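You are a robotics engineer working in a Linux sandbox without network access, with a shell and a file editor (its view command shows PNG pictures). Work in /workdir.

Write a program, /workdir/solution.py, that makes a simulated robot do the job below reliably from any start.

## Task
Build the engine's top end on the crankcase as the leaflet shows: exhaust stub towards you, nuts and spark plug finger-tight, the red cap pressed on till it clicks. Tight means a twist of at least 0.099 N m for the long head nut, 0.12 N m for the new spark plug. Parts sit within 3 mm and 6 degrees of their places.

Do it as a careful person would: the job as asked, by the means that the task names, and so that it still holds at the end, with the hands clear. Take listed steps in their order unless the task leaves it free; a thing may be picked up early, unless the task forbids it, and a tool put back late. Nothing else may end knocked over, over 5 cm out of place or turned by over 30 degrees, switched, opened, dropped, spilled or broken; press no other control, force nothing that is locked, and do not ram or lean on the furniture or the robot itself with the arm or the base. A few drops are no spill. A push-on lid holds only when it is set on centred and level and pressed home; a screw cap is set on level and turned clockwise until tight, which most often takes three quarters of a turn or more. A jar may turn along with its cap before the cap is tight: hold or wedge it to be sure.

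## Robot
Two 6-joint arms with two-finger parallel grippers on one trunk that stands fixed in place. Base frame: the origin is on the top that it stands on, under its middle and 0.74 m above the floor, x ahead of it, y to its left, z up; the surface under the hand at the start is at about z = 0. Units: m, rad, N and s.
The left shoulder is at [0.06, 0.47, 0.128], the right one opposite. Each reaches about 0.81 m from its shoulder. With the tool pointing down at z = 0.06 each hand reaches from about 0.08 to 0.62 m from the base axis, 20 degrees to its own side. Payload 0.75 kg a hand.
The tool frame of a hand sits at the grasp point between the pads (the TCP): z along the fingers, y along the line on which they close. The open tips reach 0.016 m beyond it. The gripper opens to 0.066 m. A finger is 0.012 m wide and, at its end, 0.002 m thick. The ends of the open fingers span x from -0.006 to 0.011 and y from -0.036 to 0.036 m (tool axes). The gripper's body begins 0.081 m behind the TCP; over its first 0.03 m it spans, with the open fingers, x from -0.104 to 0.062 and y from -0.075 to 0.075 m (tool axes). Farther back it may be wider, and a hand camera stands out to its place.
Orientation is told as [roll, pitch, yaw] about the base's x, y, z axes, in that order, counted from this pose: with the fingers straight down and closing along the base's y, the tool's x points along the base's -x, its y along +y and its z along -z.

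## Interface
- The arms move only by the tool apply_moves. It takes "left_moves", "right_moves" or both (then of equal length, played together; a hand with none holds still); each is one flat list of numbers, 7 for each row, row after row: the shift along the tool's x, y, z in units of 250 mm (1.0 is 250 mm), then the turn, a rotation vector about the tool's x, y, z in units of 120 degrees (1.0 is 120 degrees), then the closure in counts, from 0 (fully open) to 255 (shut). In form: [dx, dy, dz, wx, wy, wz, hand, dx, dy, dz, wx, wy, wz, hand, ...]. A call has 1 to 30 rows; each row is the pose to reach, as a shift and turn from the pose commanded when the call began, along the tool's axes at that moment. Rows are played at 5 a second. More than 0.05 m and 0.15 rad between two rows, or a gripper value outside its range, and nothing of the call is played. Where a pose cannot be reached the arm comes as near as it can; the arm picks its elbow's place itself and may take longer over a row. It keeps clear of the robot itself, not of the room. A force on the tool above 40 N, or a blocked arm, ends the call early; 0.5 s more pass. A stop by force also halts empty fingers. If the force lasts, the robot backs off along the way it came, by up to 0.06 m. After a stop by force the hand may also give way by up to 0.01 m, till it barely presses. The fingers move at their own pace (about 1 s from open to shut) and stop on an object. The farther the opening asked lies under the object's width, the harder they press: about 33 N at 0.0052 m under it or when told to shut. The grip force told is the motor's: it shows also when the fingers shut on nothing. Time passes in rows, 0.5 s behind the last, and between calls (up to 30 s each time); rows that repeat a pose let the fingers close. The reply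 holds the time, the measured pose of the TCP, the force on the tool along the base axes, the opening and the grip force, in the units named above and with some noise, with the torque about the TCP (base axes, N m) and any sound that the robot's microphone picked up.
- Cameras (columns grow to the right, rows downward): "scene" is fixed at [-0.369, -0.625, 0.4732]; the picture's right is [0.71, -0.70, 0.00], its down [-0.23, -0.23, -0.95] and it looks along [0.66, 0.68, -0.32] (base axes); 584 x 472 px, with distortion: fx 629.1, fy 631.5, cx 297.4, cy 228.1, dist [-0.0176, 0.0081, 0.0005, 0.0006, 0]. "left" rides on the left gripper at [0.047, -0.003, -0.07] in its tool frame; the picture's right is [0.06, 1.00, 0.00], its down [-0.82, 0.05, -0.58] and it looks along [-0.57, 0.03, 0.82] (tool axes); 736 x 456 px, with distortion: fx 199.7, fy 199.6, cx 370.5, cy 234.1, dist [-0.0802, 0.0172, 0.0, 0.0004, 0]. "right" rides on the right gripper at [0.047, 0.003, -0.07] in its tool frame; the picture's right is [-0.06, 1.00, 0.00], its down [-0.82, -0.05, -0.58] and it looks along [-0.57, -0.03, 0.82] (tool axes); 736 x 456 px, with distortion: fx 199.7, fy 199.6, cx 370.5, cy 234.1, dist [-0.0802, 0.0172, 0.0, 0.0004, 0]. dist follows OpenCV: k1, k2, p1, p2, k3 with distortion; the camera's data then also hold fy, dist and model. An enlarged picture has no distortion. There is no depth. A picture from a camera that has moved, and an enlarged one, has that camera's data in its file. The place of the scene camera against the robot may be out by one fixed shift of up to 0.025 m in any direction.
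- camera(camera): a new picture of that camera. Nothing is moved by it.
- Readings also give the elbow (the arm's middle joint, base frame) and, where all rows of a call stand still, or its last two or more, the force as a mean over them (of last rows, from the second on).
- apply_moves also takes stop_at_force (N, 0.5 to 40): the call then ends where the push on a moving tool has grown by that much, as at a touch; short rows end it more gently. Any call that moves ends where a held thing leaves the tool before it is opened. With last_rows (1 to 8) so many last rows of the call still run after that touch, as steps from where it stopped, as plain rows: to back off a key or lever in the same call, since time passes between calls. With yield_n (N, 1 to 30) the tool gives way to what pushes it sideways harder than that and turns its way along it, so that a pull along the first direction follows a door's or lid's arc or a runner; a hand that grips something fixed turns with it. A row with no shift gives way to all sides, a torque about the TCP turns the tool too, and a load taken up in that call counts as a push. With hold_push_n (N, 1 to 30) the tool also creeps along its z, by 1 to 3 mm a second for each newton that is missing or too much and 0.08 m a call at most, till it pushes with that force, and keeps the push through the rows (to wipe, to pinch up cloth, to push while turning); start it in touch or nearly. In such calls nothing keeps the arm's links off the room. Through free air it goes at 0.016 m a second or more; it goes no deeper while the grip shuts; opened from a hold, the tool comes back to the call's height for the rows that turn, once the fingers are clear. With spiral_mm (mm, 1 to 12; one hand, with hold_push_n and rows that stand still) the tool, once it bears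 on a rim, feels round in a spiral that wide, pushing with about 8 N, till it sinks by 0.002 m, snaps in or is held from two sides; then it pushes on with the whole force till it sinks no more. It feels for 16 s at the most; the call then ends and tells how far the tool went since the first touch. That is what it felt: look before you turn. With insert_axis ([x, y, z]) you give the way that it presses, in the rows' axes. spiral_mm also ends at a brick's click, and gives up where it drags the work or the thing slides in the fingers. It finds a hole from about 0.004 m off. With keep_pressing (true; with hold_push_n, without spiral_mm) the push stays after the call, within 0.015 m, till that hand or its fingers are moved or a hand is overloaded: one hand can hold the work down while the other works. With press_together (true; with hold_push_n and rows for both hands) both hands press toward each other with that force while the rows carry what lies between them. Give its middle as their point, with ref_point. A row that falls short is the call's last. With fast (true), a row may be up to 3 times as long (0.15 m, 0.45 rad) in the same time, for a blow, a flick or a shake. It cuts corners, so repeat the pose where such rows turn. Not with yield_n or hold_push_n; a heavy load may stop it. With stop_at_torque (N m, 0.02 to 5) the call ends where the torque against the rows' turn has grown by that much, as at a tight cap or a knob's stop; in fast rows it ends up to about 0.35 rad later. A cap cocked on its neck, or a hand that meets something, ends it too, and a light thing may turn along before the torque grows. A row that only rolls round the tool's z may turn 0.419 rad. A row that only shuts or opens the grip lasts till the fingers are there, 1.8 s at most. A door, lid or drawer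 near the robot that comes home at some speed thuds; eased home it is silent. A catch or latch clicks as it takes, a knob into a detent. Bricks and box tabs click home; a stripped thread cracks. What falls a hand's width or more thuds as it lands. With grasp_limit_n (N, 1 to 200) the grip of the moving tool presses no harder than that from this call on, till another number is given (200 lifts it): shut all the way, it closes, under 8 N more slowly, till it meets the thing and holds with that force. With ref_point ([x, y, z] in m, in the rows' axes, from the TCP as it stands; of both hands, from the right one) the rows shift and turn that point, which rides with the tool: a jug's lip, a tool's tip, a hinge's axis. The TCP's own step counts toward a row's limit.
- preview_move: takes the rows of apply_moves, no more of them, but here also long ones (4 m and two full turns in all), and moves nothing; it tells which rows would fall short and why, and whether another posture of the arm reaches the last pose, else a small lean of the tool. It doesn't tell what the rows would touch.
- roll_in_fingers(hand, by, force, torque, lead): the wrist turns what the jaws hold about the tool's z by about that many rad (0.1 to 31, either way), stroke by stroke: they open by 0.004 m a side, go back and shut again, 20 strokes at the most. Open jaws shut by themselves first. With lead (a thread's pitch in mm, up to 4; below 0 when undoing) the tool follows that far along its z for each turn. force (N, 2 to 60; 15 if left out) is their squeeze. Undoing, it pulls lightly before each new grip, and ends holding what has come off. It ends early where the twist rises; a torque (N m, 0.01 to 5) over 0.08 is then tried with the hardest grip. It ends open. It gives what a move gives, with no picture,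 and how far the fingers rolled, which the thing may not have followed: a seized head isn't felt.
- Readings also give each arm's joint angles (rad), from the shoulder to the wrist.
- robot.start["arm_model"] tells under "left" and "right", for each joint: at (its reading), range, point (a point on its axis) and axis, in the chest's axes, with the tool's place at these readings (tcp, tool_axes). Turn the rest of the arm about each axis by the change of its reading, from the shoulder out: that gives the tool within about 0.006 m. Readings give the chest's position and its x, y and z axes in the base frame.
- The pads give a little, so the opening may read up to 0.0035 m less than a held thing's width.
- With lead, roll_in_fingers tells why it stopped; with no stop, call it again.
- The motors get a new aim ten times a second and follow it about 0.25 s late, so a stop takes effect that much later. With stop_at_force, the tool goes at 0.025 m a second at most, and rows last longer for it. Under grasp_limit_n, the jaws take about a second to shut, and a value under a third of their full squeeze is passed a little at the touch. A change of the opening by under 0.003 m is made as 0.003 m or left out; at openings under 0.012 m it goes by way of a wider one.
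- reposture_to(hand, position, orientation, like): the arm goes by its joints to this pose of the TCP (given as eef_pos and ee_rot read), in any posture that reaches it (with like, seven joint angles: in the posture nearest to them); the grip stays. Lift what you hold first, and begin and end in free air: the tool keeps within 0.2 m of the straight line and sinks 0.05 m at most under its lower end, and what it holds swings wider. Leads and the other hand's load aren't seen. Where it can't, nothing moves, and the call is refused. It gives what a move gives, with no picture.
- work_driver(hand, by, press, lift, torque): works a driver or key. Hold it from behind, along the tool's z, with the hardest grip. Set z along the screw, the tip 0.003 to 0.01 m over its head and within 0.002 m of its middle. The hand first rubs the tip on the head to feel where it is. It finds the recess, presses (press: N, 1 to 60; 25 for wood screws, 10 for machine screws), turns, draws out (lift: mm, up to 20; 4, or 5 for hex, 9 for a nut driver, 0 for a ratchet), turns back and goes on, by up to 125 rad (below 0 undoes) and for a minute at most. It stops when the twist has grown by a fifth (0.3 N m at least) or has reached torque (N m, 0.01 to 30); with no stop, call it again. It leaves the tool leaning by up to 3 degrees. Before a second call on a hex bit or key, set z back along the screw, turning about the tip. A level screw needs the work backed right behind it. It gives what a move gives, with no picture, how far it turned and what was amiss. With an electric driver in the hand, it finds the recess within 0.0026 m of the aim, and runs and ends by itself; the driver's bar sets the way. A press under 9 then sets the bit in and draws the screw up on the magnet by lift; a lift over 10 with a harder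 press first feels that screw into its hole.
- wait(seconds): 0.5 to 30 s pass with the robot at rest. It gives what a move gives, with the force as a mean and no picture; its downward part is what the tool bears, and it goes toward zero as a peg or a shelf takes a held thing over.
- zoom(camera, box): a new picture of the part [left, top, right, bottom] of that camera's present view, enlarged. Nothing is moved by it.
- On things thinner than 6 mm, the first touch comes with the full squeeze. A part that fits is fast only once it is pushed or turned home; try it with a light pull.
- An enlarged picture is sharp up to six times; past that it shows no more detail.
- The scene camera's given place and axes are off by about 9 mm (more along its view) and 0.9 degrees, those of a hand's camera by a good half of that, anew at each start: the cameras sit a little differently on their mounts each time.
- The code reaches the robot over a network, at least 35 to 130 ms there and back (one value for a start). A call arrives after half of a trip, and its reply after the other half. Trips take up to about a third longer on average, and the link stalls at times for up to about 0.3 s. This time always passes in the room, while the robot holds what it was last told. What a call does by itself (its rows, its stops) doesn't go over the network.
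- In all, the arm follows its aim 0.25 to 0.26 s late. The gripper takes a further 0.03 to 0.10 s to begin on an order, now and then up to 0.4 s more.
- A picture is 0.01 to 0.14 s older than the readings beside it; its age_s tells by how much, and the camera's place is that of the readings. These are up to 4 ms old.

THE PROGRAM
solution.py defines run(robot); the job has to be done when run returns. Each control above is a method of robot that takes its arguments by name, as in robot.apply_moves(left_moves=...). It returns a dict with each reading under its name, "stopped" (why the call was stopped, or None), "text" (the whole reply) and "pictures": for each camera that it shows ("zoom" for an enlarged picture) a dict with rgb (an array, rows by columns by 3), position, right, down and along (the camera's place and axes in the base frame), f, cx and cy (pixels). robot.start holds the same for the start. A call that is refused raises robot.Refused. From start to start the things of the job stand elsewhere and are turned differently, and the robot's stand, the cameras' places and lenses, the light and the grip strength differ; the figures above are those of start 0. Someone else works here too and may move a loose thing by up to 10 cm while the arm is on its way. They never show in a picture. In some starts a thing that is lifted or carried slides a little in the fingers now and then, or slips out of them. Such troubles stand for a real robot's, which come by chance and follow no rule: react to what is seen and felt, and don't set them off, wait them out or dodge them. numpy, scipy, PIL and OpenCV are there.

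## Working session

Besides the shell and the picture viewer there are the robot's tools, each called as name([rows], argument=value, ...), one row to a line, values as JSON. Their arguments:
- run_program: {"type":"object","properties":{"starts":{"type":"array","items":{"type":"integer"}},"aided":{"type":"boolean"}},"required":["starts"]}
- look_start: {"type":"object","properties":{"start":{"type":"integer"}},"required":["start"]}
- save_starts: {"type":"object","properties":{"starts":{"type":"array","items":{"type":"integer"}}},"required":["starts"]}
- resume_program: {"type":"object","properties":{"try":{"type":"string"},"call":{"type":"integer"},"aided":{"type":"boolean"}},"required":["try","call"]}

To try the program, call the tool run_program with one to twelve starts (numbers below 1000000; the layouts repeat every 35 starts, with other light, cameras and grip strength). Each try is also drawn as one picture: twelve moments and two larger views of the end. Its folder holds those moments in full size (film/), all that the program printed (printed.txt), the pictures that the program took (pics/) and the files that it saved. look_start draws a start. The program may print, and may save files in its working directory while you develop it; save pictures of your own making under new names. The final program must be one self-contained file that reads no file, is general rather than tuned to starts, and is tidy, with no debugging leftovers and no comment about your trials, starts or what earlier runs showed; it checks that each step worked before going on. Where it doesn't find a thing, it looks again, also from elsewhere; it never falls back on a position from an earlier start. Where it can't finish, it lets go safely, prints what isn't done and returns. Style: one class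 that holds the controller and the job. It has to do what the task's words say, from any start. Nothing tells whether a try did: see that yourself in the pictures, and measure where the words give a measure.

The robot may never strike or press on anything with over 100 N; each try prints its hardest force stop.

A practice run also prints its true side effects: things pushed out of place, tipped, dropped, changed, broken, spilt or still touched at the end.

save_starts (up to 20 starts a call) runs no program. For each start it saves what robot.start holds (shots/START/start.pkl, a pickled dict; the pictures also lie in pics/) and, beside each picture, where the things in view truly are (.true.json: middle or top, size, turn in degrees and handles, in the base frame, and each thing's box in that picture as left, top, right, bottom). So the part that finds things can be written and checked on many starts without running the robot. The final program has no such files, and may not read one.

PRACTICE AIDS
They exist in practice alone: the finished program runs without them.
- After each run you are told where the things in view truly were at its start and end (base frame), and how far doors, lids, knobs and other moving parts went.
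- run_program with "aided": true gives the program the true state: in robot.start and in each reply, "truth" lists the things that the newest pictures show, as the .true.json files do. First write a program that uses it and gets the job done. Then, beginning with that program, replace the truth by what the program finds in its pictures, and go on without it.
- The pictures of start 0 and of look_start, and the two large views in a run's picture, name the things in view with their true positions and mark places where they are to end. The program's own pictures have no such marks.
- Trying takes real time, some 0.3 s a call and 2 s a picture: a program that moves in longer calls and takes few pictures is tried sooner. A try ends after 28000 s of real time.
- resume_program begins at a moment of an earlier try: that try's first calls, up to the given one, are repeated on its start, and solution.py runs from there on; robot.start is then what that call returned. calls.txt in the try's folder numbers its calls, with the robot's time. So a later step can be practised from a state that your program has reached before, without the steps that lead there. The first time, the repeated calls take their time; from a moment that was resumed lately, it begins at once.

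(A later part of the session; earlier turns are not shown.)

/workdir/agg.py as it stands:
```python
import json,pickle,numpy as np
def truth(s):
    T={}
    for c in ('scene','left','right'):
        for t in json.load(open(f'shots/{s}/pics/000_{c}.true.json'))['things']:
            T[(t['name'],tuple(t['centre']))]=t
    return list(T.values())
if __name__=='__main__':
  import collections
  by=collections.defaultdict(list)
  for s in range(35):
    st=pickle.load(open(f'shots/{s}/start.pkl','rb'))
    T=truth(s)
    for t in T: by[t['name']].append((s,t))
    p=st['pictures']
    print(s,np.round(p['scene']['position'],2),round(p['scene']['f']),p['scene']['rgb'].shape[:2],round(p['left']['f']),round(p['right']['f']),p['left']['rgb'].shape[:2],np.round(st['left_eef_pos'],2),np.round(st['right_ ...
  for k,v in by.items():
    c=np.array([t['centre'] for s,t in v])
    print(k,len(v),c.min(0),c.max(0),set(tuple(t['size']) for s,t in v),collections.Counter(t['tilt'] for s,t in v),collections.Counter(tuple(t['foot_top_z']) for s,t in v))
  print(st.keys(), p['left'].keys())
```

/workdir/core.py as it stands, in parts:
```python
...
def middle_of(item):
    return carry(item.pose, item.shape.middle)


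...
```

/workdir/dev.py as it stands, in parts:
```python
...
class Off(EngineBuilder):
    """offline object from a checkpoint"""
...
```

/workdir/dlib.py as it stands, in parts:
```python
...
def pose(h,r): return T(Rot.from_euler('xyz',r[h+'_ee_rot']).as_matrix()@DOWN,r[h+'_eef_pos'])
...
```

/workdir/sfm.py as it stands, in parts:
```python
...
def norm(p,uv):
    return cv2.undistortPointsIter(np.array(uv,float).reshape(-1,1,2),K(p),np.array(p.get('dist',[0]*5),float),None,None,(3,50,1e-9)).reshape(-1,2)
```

run_program(starts=[38,41,42,44,45,46,48,50,51,52,53])

```text
start 38: the program ran to its end; ended at 156 s after 103 calls; force stops 0; side effects: none; picture: runs/028_start38/film.png
truly, at the start (base frame, m): grey base gasket middle [0.22, 0.3, 0.016], turned -88.0 degrees; copper head gasket middle [0.391, 0.375, 0.016], turned -71.0 degrees; black cylinder barrel middle [0.168, 0.183, 0.035], turned -107.0 degrees; finned cylinder head middle [0.155, -0.024, 0.015], turned 94.0 degrees; hollow dowel middle [0.167, -0.112, 0.007], turned -35.0 degrees; thick washer middle [0.308, -0.112, 0.021], turned -90.0 degrees; hollow dowel middle [0.24, 0.069, 0.015], turned -32.0 degrees; thick washer middle [0.308, -0.156, 0.021], turned -90.0 degrees; hollow dowel middle [0.452, 0.0, 0.007], turned 144.0 degrees; thick washer middle [0.308, -0.2, 0.021], turned -90.0 degrees; hollow dowel middle [0.329, -0.067, 0.007], turned 108.0 degrees; thick washer middle [0.308, -0.244, 0.021], turned -90.0 degrees; long head nut middle [0.451, 0.208, 0.007], turned 25.0 degrees; long head nut middle [0.432, 0.043, 0.007], turned 147.0 degrees; long head nut middle [0.18, -0.235, 0.007], turned -162.0 degrees; long head nut middle [0.55, -0.154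, 0.007], turned -172.0 degrees
truly, at the end (base frame, m): grey base gasket middle [0.22, 0.3, 0.016], turned -88.0 degrees; copper head gasket middle [0.391, 0.375, 0.016], turned -71.0 degrees; black cylinder barrel middle [0.168, 0.183, 0.035], turned -107.0 degrees; finned cylinder head middle [0.155, -0.024, 0.015], turned 94.0 degrees; hollow dowel middle [0.167, -0.112, 0.007], turned -35.0 degrees; thick washer middle [0.308, -0.112, 0.021], turned -90.0 degrees; thick washer middle [0.308, -0.156, 0.021], turned -90.0 degrees; hollow dowel middle [0.452, 0.0, 0.007], turned 144.0 degrees; thick washer middle [0.308, -0.2, 0.021], turned -90.0 degrees; hollow dowel middle [0.329, -0.067, 0.007], turned 108.0 degrees; thick washer middle [0.308, -0.244, 0.021], turned -90.0 degrees; long head nut middle [0.451, 0.208, 0.007], turned 25.0 degrees; long head nut middle [0.432, 0.043, 0.007], turned 147.0 degrees; long head nut middle [0.18, -0.235, 0.007], turned -162.0 degrees; long head nut middle [0.55, -0.154, 0.007], turned -172.0 degrees; new spark plug middle [0.389, -0.038, 0.01], turned -95.0 degrees

start 41: the program ran to its end; ended at 153 s after 103 calls; force stops 0; side effects: none; picture: runs/028_start41/film.png
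truly, at the start (base frame, m): grey base gasket middle [0.249, 0.279, 0.016], turned -110.0 degrees; copper head gasket middle [0.369, 0.336, 0.016], turned -94.0 degrees; black cylinder barrel middle [0.32, 0.135, 0.035], turned 65.0 degrees; finned cylinder head middle [0.125, -0.058, 0.015], turned -12.0 degrees; hollow dowel middle [0.256, -0.22, 0.016], turned 52.0 degrees; thick washer middle [0.324, -0.153, 0.021], turned -92.0 degrees; hollow dowel middle [0.465, -0.02, 0.007], turned -103.0 degrees; thick washer middle [0.322, -0.197, 0.021], turned -92.0 degrees; hollow dowel middle [0.211, -0.01, 0.007], turned 176.0 degrees; thick washer middle [0.321, -0.241, 0.021], turned -92.0 degrees; hollow dowel middle [0.183, -0.299, 0.007], turned 23.0 degrees; thick washer middle [0.319, -0.285, 0.021], turned -92.0 degrees; long head nut middle [0.574, -0.226, 0.007], turned -169.0 degrees; long head nut middle [0.172, -0.159, 0.007], turned -9.0 degrees; long head nut middle [0.448, 0.024, 0.007], turned 51.0 degrees; long head nut middle [0.361, 0.043, 0.007], turned 20.0 degrees
truly, at the end (base frame, m): grey base gasket middle [0.249, 0.279, 0.016], turned -110.0 degrees; copper head gasket middle [0.369, 0.336, 0.016], turned -94.0 degrees; black cylinder barrel middle [0.32, 0.135, 0.035], turned 65.0 degrees; finned cylinder head middle [0.125, -0.058, 0.015], turned -12.0 degrees; hollow dowel middle [0.256, -0.22, 0.016], turned 52.0 degrees; thick washer middle [0.324, -0.153, 0.021], turned -92.0 degrees; hollow dowel middle [0.465, -0.02, 0.007], turned -103.0 degrees; thick washer middle [0.322, -0.197, 0.021], turned -92.0 degrees; hollow dowel middle [0.211, -0.01, 0.007], turned 176.0 degrees; thick washer middle [0.321, -0.241, 0.021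], turned -92.0 degrees; hollow dowel middle [0.183, -0.299, 0.007], turned 23.0 degrees; thick washer middle [0.319, -0.285, 0.021], turned -92.0 degrees; long head nut middle [0.574, -0.226, 0.007], turned -169.0 degrees; long head nut middle [0.172, -0.159, 0.007], turned -9.0 degrees; long head nut middle [0.448, 0.024, 0.007], turned 51.0 degrees; long head nut middle [0.361, 0.043, 0.007], turned 20.0 degrees

start 42: the program ran to its end; ended at 154 s after 103 calls; force stops 0; side effects: none; picture: runs/028_start42/film.png
truly, at the start (base frame, m): grey base gasket middle [0.269, 0.378, 0.016], turned -72.0 degrees; copper head gasket middle [0.383, 0.326, 0.016], turned -109.0 degrees; black cylinder barrel middle [0.332, 0.194, 0.035], turned -19.0 degrees; finned cylinder head middle [0.085, 0.183, 0.015], turned -136.0 degrees; hollow dowel middle [0.143, 0.044, 0.007], turned -40.0 degrees; thick washer middle [0.258, -0.112, 0.021], turned -90.0 degrees; hollow dowel middle [0.421, -0.111, 0.007], turned 91.0 degrees; thick washer middle [0.258, -0.156, 0.021], turned -90.0 degrees; hollow dowel middle [0.399, -0.035, 0.007], turned 27.0 degrees; thick washer middle [0.258, -0.2, 0.021], turned -90.0 degrees; hollow dowel middle [0.448, -0.165, 0.007], turned 97.0 degrees; thick washer middle [0.258, -0.244, 0.021], turned -90.0 degrees; long head nut middle [0.318, -0.274, 0.007], turned -77.0 degrees; long head nut middle [0.143, -0.007, 0.007], turned -158.0 degrees; long head nut middle [0.184, 0.133, 0.007], turned -168.0 degrees; long head nut middle [0.319, -0.332, 0.007], turned 61.0 degrees
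truly, at the end (base frame, m): grey base gasket middle [0.269, 0.378, 0.016], turned -72.0 degrees; copper head gasket middle [0.383, 0.326, 0.016], turned -109.0 degrees; black cylinder barrel middle [0.332, 0.194, 0.035], turned -19.0 degrees; finned cylinder head middle [0.085, 0.183, 0.015], turned -136.0 degrees; thick washer middle [0.258, -0.112, 0.021], turned -90.0 degrees; hollow dowel middle [0.421, -0.111, 0.007], turned 91.0 degrees; thick washer middle [0.258, -0.156, 0.021], turned -90.0 degrees; hollow dowel middle [0.399, -0.035, 0.007], turned 27.0 degrees; thick washer middle [0.258, -0.2, 0.021], turned -90.0 degrees; hollow dowel middle [0.448, -0.165, 0.007], turned 97.0 degrees; thick washer middle [0.258, -0.244, 0.021], turned -90.0 degrees; long head nut middle [0.318, -0.274, 0.007], turned -77.0 degrees; long head nut middle [0.143, -0.007, 0.007], turned -158.0 degrees; long head nut middle [0.184, 0.133, 0.007], turned -168.0 degrees; long head nut middle [0.319, -0.332, 0.007], turned 61.0 degrees; new spark plug middle [0.37, 0.057, 0.01], turned 87.0 degrees

start 44: the program ran to its end; ended at 153 s after 103 calls; force stops 0; side effects: none; picture: runs/028_start44/film.png
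truly, at the start (base frame, m): grey base gasket middle [0.177, 0.316, 0.016], turned -104.0 degrees; copper head gasket middle [0.436, 0.272, 0.016], turned -61.0 degrees; black cylinder barrel middle [0.44, -0.037, 0.035], turned -164.0 degrees; finned cylinder head middle [0.437, 0.116, 0.015], turned 84.0 degrees; hollow dowel middle [0.497, -0.263, 0.007], turned -160.0 degrees; thick washer middle [0.308, -0.162, 0.021], turned -90.0 degrees; hollow dowel middle [0.169, 0.021, 0.007], turned 154.0 degrees; thick washer middle [0.308, -0.206, 0.021], turned -90.0 degrees; thick washer middle [0.308, -0.25, 0.021], turned -90.0 degrees; thick washer middle [0.308, -0.294, 0.021], turned -90.0 degrees; long head nut middle [0.272, -0.352, 0.007], turned -152.0 degrees; long head nut middle [0.254, 0.138, 0.007], turned 36.0 degrees; long head nut middle [0.225, -0.01, 0.007], turned -163.0 degrees; long head nut middle [0.132, -0.091, 0.007], turned -41.0 degrees; new spark plug middle [0.227, -0.12, 0.01], turned 59.0 degrees; red plug cap middle [0.425, -0.225, 0.019], turned 86.0 degrees
truly, at the end (base frame, m): grey base gasket middle [0.177, 0.316, 0.016], turned -104.0 degrees; copper head gasket middle [0.436, 0.272, 0.016], turned -61.0 degrees; black cylinder barrel middle [0.44, -0.037, 0.035], turned -164.0 degrees; finned cylinder head middle [0.437, 0.116, 0.015], turned 84.0 degrees; hollow dowel middle [0.497, -0.263, 0.007], turned -160.0 degrees; thick washer middle [0.308, -0.162, 0.021], turned -90.0 degrees; thick washer middle [0.308, -0.206, 0.021], turned -90.0 degrees; hollow dowel middle [0.473, -0.126, 0.007], turned 9.0 degrees; thick washer middle [0.308, -0.25, 0.021], turned -90.0 degrees; thick washer middle [0.308, -0.294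, 0.021], turned -90.0 degrees; long head nut middle [0.272, -0.352, 0.007], turned -152.0 degrees; long head nut middle [0.254, 0.138, 0.007], turned 36.0 degrees; long head nut middle [0.225, -0.01, 0.007], turned -163.0 degrees; long head nut middle [0.132, -0.091, 0.007], turned -41.0 degrees; new spark plug middle [0.227, -0.12, 0.01], turned 59.0 degrees; red plug cap middle [0.425, -0.225, 0.019], turned 86.0 degrees

start 45: the program ran to its end; ended at 153 s after 103 calls; force stops 0; side effects: none; picture: runs/028_start45/film.png
truly, at the start (base frame, m): grey base gasket middle [0.267, 0.29, 0.016], turned -86.0 degrees; copper head gasket middle [0.411, 0.33, 0.016], turned -75.0 degrees; black cylinder barrel middle [0.418, 0.156, 0.035], turned -75.0 degrees; finned cylinder head middle [0.165, -0.025, 0.015], turned -110.0 degrees; hollow dowel middle [0.19, 0.24, 0.007], turned -39.0 degrees; thick washer middle [0.308, -0.112, 0.021], turned -90.0 degrees; hollow dowel middle [0.395, -0.231, 0.016], turned 89.0 degrees; thick washer middle [0.308, -0.156, 0.021], turned -90.0 degrees; hollow dowel middle [0.447, -0.225, 0.007], turned 26.0 degrees; thick washer middle [0.308, -0.2, 0.021], turned -90.0 degrees; hollow dowel middle [0.063, -0.052, 0.007], turned 163.0 degrees; thick washer middle [0.308, -0.244, 0.021], turned -90.0 degrees; long head nut middle [0.432, -0.098, 0.016], turned 3.0 degrees; long head nut middle [0.422, 0.052, 0.007], turned -121.0 degrees; long head nut middle [0.363, 0.022, 0.007], turned -17.0 degrees; long head nut middle [0.471, -0.032, 0.007], turned -20.0 degrees
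truly, at the end (base frame, m): grey base gasket middle [0.267, 0.29, 0.016], turned -86.0 degrees; copper head gasket middle [0.411, 0.33, 0.016], turned -75.0 degrees; black cylinder barrel middle [0.418, 0.156, 0.035], turned -75.0 degrees; finned cylinder head middle [0.165, -0.025, 0.015], turned -110.0 degrees; hollow dowel middle [0.19, 0.24, 0.007], turned -39.0 degrees; thick washer middle [0.308, -0.112, 0.021], turned -90.0 degrees; hollow dowel middle [0.395, -0.231, 0.016], turned 89.0 degrees; thick washer middle [0.308, -0.156, 0.021], turned -90.0 degrees; hollow dowel middle [0.447, -0.225, 0.007], turned 26.0 degrees; thick washer middle [0.308, -0.2, 0.021], turned -90.0 degrees; hollow dowel middle [0.063, -0.052, 0.007], turned 163.0 degrees; thick washer middle [0.308, -0.244, 0.021], turned -90.0 degrees; long head nut middle [0.432, -0.098, 0.016], turned 3.0 degrees; long head nut middle [0.422, 0.052, 0.007], turned -121.0 degrees; long head nut middle [0.363, 0.022, 0.007], turned -17.0 degrees; long head nut middle [0.471, -0.032, 0.007], turned -20.0 degrees

start 46: the program ran to its end; ended at 144 s after 103 calls; force stops 0; side effects: none; picture: runs/028_start46/film.png
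truly, at the start (base frame, m): grey base gasket middle [0.192, 0.304, 0.016], turned -76.0 degrees; copper head gasket middle [0.363, 0.289, 0.016], turned -84.0 degrees; black cylinder barrel middle [0.411, 0.159, 0.035], turned -173.0 degrees; finned cylinder head middle [0.208, 0.17, 0.015], turned 165.0 degrees; hollow dowel middle [0.28, -0.357, 0.007], turned -135.0 degrees; thick washer middle [0.31, -0.16, 0.021], turned -89.0 degrees; thick washer middle [0.31, -0.204, 0.021], turned -89.0 degrees; thick washer middle [0.311, -0.248, 0.021], turned -89.0 degrees; hollow dowel middle [0.336, 0.077, 0.007], turned -94.0 degrees; thick washer middle [0.312, -0.292, 0.021], turned -89.0 degrees; long head nut middle [0.13, -0.117, 0.007], turned 36.0 degrees; long head nut middle [0.333, 0.121, 0.007], turned -57.0 degrees; long head nut middle [0.316, 0.043, 0.015], turned 61.0 degrees; long head nut middle [0.187, -0.285, 0.007], turned -96.0 degrees; new spark plug middle [0.269, -0.148, 0.019], turned 84.0 degrees; red plug cap middle [0.45, -0.03, 0.01], turned -133.0 degrees
truly, at the end (base frame, m): grey base gasket middle [0.192, 0.304, 0.016], turned -76.0 degrees; copper head gasket middle [0.363, 0.289, 0.016], turned -84.0 degrees; black cylinder barrel middle [0.411, 0.159, 0.035], turned -173.0 degrees; finned cylinder head middle [0.208, 0.17, 0.015], turned 165.0 degrees; hollow dowel middle [0.28, -0.357, 0.007], turned -135.0 degrees; thick washer middle [0.31, -0.16, 0.021], turned -89.0 degrees; thick washer middle [0.31, -0.204, 0.021], turned -89.0 degrees; thick washer middle [0.311, -0.248, 0.021], turned -89.0 degrees; thick washer middle [0.312, -0.292, 0.021], turned -89.0 degrees; long head nut middle [0.13, -0.117, 0.007],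 turned 36.0 degrees; long head nut middle [0.333, 0.121, 0.007], turned -57.0 degrees; long head nut middle [0.316, 0.043, 0.015], turned 61.0 degrees; long head nut middle [0.187, -0.285, 0.007], turned -96.0 degrees; new spark plug middle [0.269, -0.148, 0.019], turned 84.0 degrees; red plug cap middle [0.45, -0.03, 0.01], turned -133.0 degrees; engine leaflet middle [0.605, 0.03, 0.133], turned -93.0 degrees

start 48: the program ran to its end; ended at 157 s after 103 calls; force stops 0; side effects: none; picture: runs/028_start48/film.png
truly, at the start (base frame, m): grey base gasket middle [0.196, 0.184, 0.016], turned -93.0 degrees; copper head gasket middle [0.402, 0.314, 0.016], turned -76.0 degrees; black cylinder barrel middle [0.419, 0.075, 0.035], turned 1.0 degrees; finned cylinder head middle [0.148, 0.016, 0.015], turned -9.0 degrees; hollow dowel middle [0.22, -0.043, 0.007], turned -112.0 degrees; thick washer middle [0.324, -0.151, 0.021], turned -81.0 degrees; hollow dowel middle [0.338, 0.134, 0.007], turned -17.0 degrees; thick washer middle [0.331, -0.195, 0.021], turned -81.0 degrees; hollow dowel middle [0.381, -0.401, 0.007], turned 122.0 degrees; thick washer middle [0.338, -0.238, 0.021], turned -81.0 degrees; hollow dowel middle [0.07, -0.307, 0.007], turned -69.0 degrees; thick washer middle [0.345, -0.282, 0.021], turned -81.0 degrees; long head nut middle [0.454, -0.034, 0.007], turned -65.0 degrees; long head nut middle [0.241, 0.094, 0.007], turned 90.0 degrees; long head nut middle [0.157, -0.067, 0.007], turned -117.0 degrees; long head nut middle [0.139, -0.361, 0.007], turned 77.0 degrees
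truly, at the end (base frame, m): grey base gasket middle [0.196, 0.184, 0.016], turned -93.0 degrees; copper head gasket middle [0.402, 0.314, 0.016], turned -76.0 degrees; black cylinder barrel middle [0.419, 0.075, 0.035], turned 1.0 degrees; finned cylinder head middle [0.148, 0.016, 0.015], turned -9.0 degrees; hollow dowel middle [0.22, -0.043, 0.007], turned -112.0 degrees; thick washer middle [0.324, -0.151, 0.021], turned -81.0 degrees; hollow dowel middle [0.338, 0.134, 0.007], turned -17.0 degrees; thick washer middle [0.331, -0.195, 0.021], turned -81.0 degrees; hollow dowel middle [0.381, -0.401, 0.007], turned 122.0 degrees; thick washer middle [0.338, -0.238, 0.021], turned -81.0 degrees; hollow dowel middle [0.07, -0.307, 0.007], turned -69.0 degrees; thick washer middle [0.345, -0.282, 0.021], turned -81.0 degrees; long head nut middle [0.454, -0.034, 0.007], turned -65.0 degrees; long head nut middle [0.241, 0.094, 0.007], turned 90.0 degrees; long head nut middle [0.157, -0.067, 0.007], turned -117.0 degrees; long head nut middle [0.139, -0.361, 0.007], turned 77.0 degrees

start 50: the program ran to its end; ended at 153 s after 103 calls; force stops 0; side effects: none; picture: runs/028_start50/film.png
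truly, at the start (base frame, m): grey base gasket middle [0.319, 0.328, 0.016], turned -65.0 degrees; copper head gasket middle [0.436, 0.294, 0.016], turned -107.0 degrees; black cylinder barrel middle [0.408, 0.145, 0.035], turned -70.0 degrees; finned cylinder head middle [0.283, 0.184, 0.015], turned -89.0 degrees; hollow dowel middle [0.304, 0.106, 0.007], turned -60.0 degrees; thick washer middle [0.228, -0.221, 0.021], turned -89.0 degrees; hollow dowel middle [0.309, -0.227, 0.016], turned -116.0 degrees; thick washer middle [0.229, -0.265, 0.021], turned -89.0 degrees; hollow dowel middle [0.46, -0.003, 0.007], turned 17.0 degrees; thick washer middle [0.23, -0.309, 0.021], turned -89.0 degrees; thick washer middle [0.231, -0.353, 0.021], turned -89.0 degrees; long head nut middle [0.198, -0.086, 0.007], turned -139.0 degrees; long head nut middle [0.262, 0.032, 0.015], turned -145.0 degrees; long head nut middle [0.486, -0.177, 0.007], turned -36.0 degrees; long head nut middle [0.259, -0.271, 0.016], turned 130.0 degrees; new spark plug middle [0.397, -0.211, 0.01], turned -19.0 degrees
truly, at the end (base frame, m): grey base gasket middle [0.319, 0.328, 0.016], turned -65.0 degrees; copper head gasket middle [0.436, 0.294, 0.016], turned -107.0 degrees; black cylinder barrel middle [0.408, 0.145, 0.035], turned -70.0 degrees; finned cylinder head middle [0.283, 0.184, 0.015], turned -89.0 degrees; thick washer middle [0.228, -0.221, 0.021], turned -89.0 degrees; hollow dowel middle [0.309, -0.227, 0.016], turned -116.0 degrees; thick washer middle [0.229, -0.265, 0.021], turned -89.0 degrees; hollow dowel middle [0.46, -0.003, 0.007], turned 17.0 degrees; thick washer middle [0.23, -0.309, 0.021], turned -89.0 degrees; hollow dowel middle [0.088, -0.031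, 0.007], turned -162.0 degrees; thick washer middle [0.231, -0.353, 0.021], turned -89.0 degrees; long head nut middle [0.198, -0.086, 0.007], turned -139.0 degrees; long head nut middle [0.262, 0.032, 0.015], turned -145.0 degrees; long head nut middle [0.486, -0.177, 0.007], turned -36.0 degrees; long head nut middle [0.259, -0.271, 0.016], turned 130.0 degrees; new spark plug middle [0.397, -0.211, 0.01], turned -19.0 degrees

start 51: the program ran to its end; ended at 160 s after 103 calls; force stops 0; side effects: none; picture: runs/028_start51/film.png
truly, at the start (base frame, m): grey base gasket middle [0.111, 0.313, 0.016], turned -66.0 degrees; copper head gasket middle [0.436, 0.415, 0.016], turned -58.0 degrees; black cylinder barrel middle [0.393, 0.193, 0.035], turned -179.0 degrees; finned cylinder head middle [0.08, 0.132, 0.015], turned -30.0 degrees; hollow dowel middle [0.168, 0.061, 0.007], turned -41.0 degrees; thick washer middle [0.308, -0.062, 0.021], turned -90.0 degrees; hollow dowel middle [0.201, 0.099, 0.007], turned -69.0 degrees; thick washer middle [0.308, -0.106, 0.021], turned -90.0 degrees; hollow dowel middle [0.113, -0.104, 0.007], turned 175.0 degrees; thick washer middle [0.308, -0.15, 0.021], turned -90.0 degrees; hollow dowel middle [0.356, -0.142, 0.016], turned 108.0 degrees; thick washer middle [0.308, -0.194, 0.021], turned -90.0 degrees; long head nut middle [0.46, 0.004, 0.007], turned -40.0 degrees; long head nut middle [0.278, -0.141, 0.016], turned -172.0 degrees; long head nut middle [0.189, 0.008, 0.007], turned 106.0 degrees; long head nut middle [0.415, 0.063, 0.007], turned -78.0 degrees
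truly, at the end (base frame, m): grey base gasket middle [0.111, 0.313, 0.016], turned -66.0 degrees; copper head gasket middle [0.436, 0.415, 0.016], turned -58.0 degrees; black cylinder barrel middle [0.393, 0.193, 0.035], turned -179.0 degrees; finned cylinder head middle [0.08, 0.132, 0.015], turned -30.0 degrees; thick washer middle [0.308, -0.062, 0.021], turned -90.0 degrees; thick washer middle [0.308, -0.106, 0.021], turned -90.0 degrees; thick washer middle [0.308, -0.15, 0.021], turned -90.0 degrees; hollow dowel middle [0.356, -0.142, 0.016], turned 108.0 degrees; thick washer middle [0.308, -0.194, 0.021], turned -90.0 degrees; long head nut middle [0.46, 0.004, 0.007], turned -40.0 degrees; long head nut middle [0.278, -0.141, 0.016], turned -172.0 degrees; long head nut middle [0.189, 0.008, 0.007], turned 106.0 degrees; long head nut middle [0.415, 0.063, 0.007], turned -78.0 degrees; new spark plug middle [0.129, 0.052, 0.01], turned 2.0 degrees; red plug cap middle [0.251, -0.023, 0.01], turned 113.0 degrees; engine leaflet middle [0.631, 0.109, 0.133], turned -90.0 degrees

start 52: the program ran to its end; ended at 155 s after 103 calls; force stops 0; side effects: none; picture: runs/028_start52/film.png
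truly, at the start (base frame, m): grey base gasket middle [0.311, 0.315, 0.016], turned -115.0 degrees; copper head gasket middle [0.441, 0.269, 0.016], turned -100.0 degrees; black cylinder barrel middle [0.343, 0.152, 0.035], turned -91.0 degrees; finned cylinder head middle [0.119, -0.052, 0.015], turned -124.0 degrees; hollow dowel middle [0.169, -0.144, 0.007], turned 9.0 degrees; thick washer middle [0.308, -0.162, 0.021], turned -90.0 degrees; hollow dowel middle [0.076, -0.301, 0.007], turned 18.0 degrees; thick washer middle [0.308, -0.206, 0.021], turned -90.0 degrees; hollow dowel middle [0.216, -0.28, 0.005], turned -88.0 degrees; thick washer middle [0.308, -0.25, 0.021], turned -90.0 degrees; hollow dowel middle [0.404, -0.387, 0.007], turned -165.0 degrees; thick washer middle [0.308, -0.294, 0.021], turned -90.0 degrees; long head nut middle [0.215, 0.072, 0.007], turned 18.0 degrees; long head nut middle [0.406, 0.018, 0.007], turned 141.0 degrees; long head nut middle [0.477, -0.236, 0.007], turned -6.0 degrees; long head nut middle [0.419, -0.029, 0.007], turned -169.0 degrees
truly, at the end (base frame, m): grey base gasket middle [0.311, 0.315, 0.016], turned -115.0 degrees; copper head gasket middle [0.441, 0.269, 0.016], turned -100.0 degrees; black cylinder barrel middle [0.343, 0.152, 0.035], turned -91.0 degrees; finned cylinder head middle [0.119, -0.052, 0.015], turned -124.0 degrees; thick washer middle [0.308, -0.162, 0.021], turned -90.0 degrees; thick washer middle [0.308, -0.206, 0.021], turned -90.0 degrees; hollow dowel middle [0.216, -0.28, 0.005], turned -88.0 degrees; thick washer middle [0.308, -0.25, 0.021], turned -90.0 degrees; thick washer middle [0.308, -0.294, 0.021], turned -90.0 degrees; long head nut middle [0.215, 0.072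, 0.007], turned 18.0 degrees; long head nut middle [0.406, 0.018, 0.007], turned 141.0 degrees; long head nut middle [0.477, -0.236, 0.007], turned -6.0 degrees; long head nut middle [0.419, -0.029, 0.007], turned -169.0 degrees; new spark plug middle [0.275, -0.335, 0.01], turned -75.0 degrees; red plug cap middle [0.196, 0.015, 0.01], turned -28.0 degrees; engine leaflet middle [0.606, 0.063, 0.133], turned -91.0 degrees

start 53: the program ran to its end; ended at 151 s after 103 calls; force stops 0; side effects: none; picture: runs/028_start53/film.png
truly, at the start (base frame, m): grey base gasket middle [0.209, 0.382, 0.016], turned -87.0 degrees; copper head gasket middle [0.402, 0.406, 0.016], turned -75.0 degrees; black cylinder barrel middle [0.349, 0.274, 0.035], turned 79.0 degrees; finned cylinder head middle [0.163, 0.164, 0.015], turned 99.0 degrees; hollow dowel middle [0.418, 0.006, 0.007], turned 89.0 degrees; thick washer middle [0.308, -0.062, 0.021], turned -90.0 degrees; hollow dowel middle [0.344, -0.277, 0.007], turned -153.0 degrees; thick washer middle [0.308, -0.106, 0.021], turned -90.0 degrees; hollow dowel middle [0.262, 0.142, 0.015], turned -143.0 degrees; thick washer middle [0.308, -0.15, 0.021], turned -90.0 degrees; hollow dowel middle [0.208, -0.133, 0.007], turned 36.0 degrees; thick washer middle [0.308, -0.194, 0.021], turned -90.0 degrees; long head nut middle [0.485, -0.084, 0.007], turned 59.0 degrees; long head nut middle [0.147, 0.031, 0.007], turned 112.0 degrees; long head nut middle [0.275, -0.11, 0.016], turned -171.0 degrees; long head nut middle [0.253, -0.17, 0.016], turned -172.0 degrees
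truly, at the end (base frame, m): grey base gasket middle [0.209, 0.382, 0.016], turned -87.0 degrees; copper head gasket middle [0.402, 0.406, 0.016], turned -75.0 degrees; black cylinder barrel middle [0.349, 0.274, 0.035], turned 79.0 degrees; finned cylinder head middle [0.163, 0.164, 0.015], turned 99.0 degrees; hollow dowel middle [0.418, 0.006, 0.007], turned 89.0 degrees; thick washer middle [0.308, -0.062, 0.021], turned -90.0 degrees; thick washer middle [0.308, -0.106, 0.021], turned -90.0 degrees; hollow dowel middle [0.262, 0.142, 0.015], turned -143.0 degrees; thick washer middle [0.308, -0.15, 0.021], turned -90.0 degrees; hollow dowel middle [0.208, -0.133, 0.007], turned 36.0 degrees; thick washer middle [0.308, -0.194, 0.021], turned -90.0 degrees; long head nut middle [0.485, -0.084, 0.007], turned 59.0 degrees; long head nut middle [0.147, 0.031, 0.007], turned 112.0 degrees; long head nut middle [0.275, -0.11, 0.016], turned -171.0 degrees; long head nut middle [0.253, -0.17, 0.016], turned -172.0 degrees; new spark plug middle [0.386, 0.148, 0.01], turned 25.0 degrees
```

```bash
cd /workdir; cat > an50.py <<'EOF'
from dev import *
import agg
N={'dowel':'hollow dowel','nut':'long head nut','plug':'new spark plug','cap':'red plug cap','washer':'thick washer','barrel':'black cylinder barrel','head':'finned cylinder head','base gasket':'grey base gasket','head gasket':'copper head gasket'}
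for s in (38,41,42,44,45,46,48,50,51,52,53):
    b=Off(f'028_start{s}','ready');pickle.dump(b.things,open(f'v/world{s-35}.pkl','wb'));T=agg.truth(s-35);miss=[]
    for k,n in N.items():
        F=[middle_of(t) for t in b.things if t.kind==k];S=[middle_of(t) for t in b.spares if t.kind==k]
        for t in T:
            if t['name']==n and min([np.linalg.norm(f[:2]-t['centre'][:2]) for f in F]+[1])>.018: miss.append((k,t['centre'],'spare' if min([np.linalg.norm(f[:2]-t['centre'][:2]) for f in S]+[1])<.018 else 'none'))
    print(s,b.engine.pose[:2,3].round(3),'missing',miss,'weak',[(t.kind,round(t.support,2),*middle_of(t)[:2].round(2)) for t in b.things if t.kind in N and t.support<.4])
EOF
python an50.py | cut -c1-420
```

```text
38 [0.298 0.024] missing [] weak [('nut', 0.3, 0.55, -0.15)]
41 [ 0.297 -0.025] missing [] weak []
42 [0.237 0.022] missing [] weak []
44 [ 0.293 -0.026] missing [] weak [('head', 0.39, 0.43, 0.12), ('dowel', 0.4, 0.16, 0.02)]
45 [0.292 0.019] missing [] weak [('dowel', 0.4, 0.19, 0.24)]
46 [ 0.293 -0.03 ] missing [] weak [('head', 0.39, 0.21, 0.17)]
48 [ 0.294 -0.032] missing [] weak [('dowel', 0.39, 0.34, 0.13)]
50 [ 0.292 -0.033] missing [('nut', [0.262, 0.032, 0.015], 'none'), ('nut', [0.259, -0.27, 0.016], 'none')] weak [('nut', 0.36, -0.06, 0.41), ('nut', 0.34, 0.36, -0.45)]
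51 [0.299 0.068] missing [] weak []
52 [ 0.298 -0.027] missing [] weak []
53 [0.295 0.069] missing [] weak []
```

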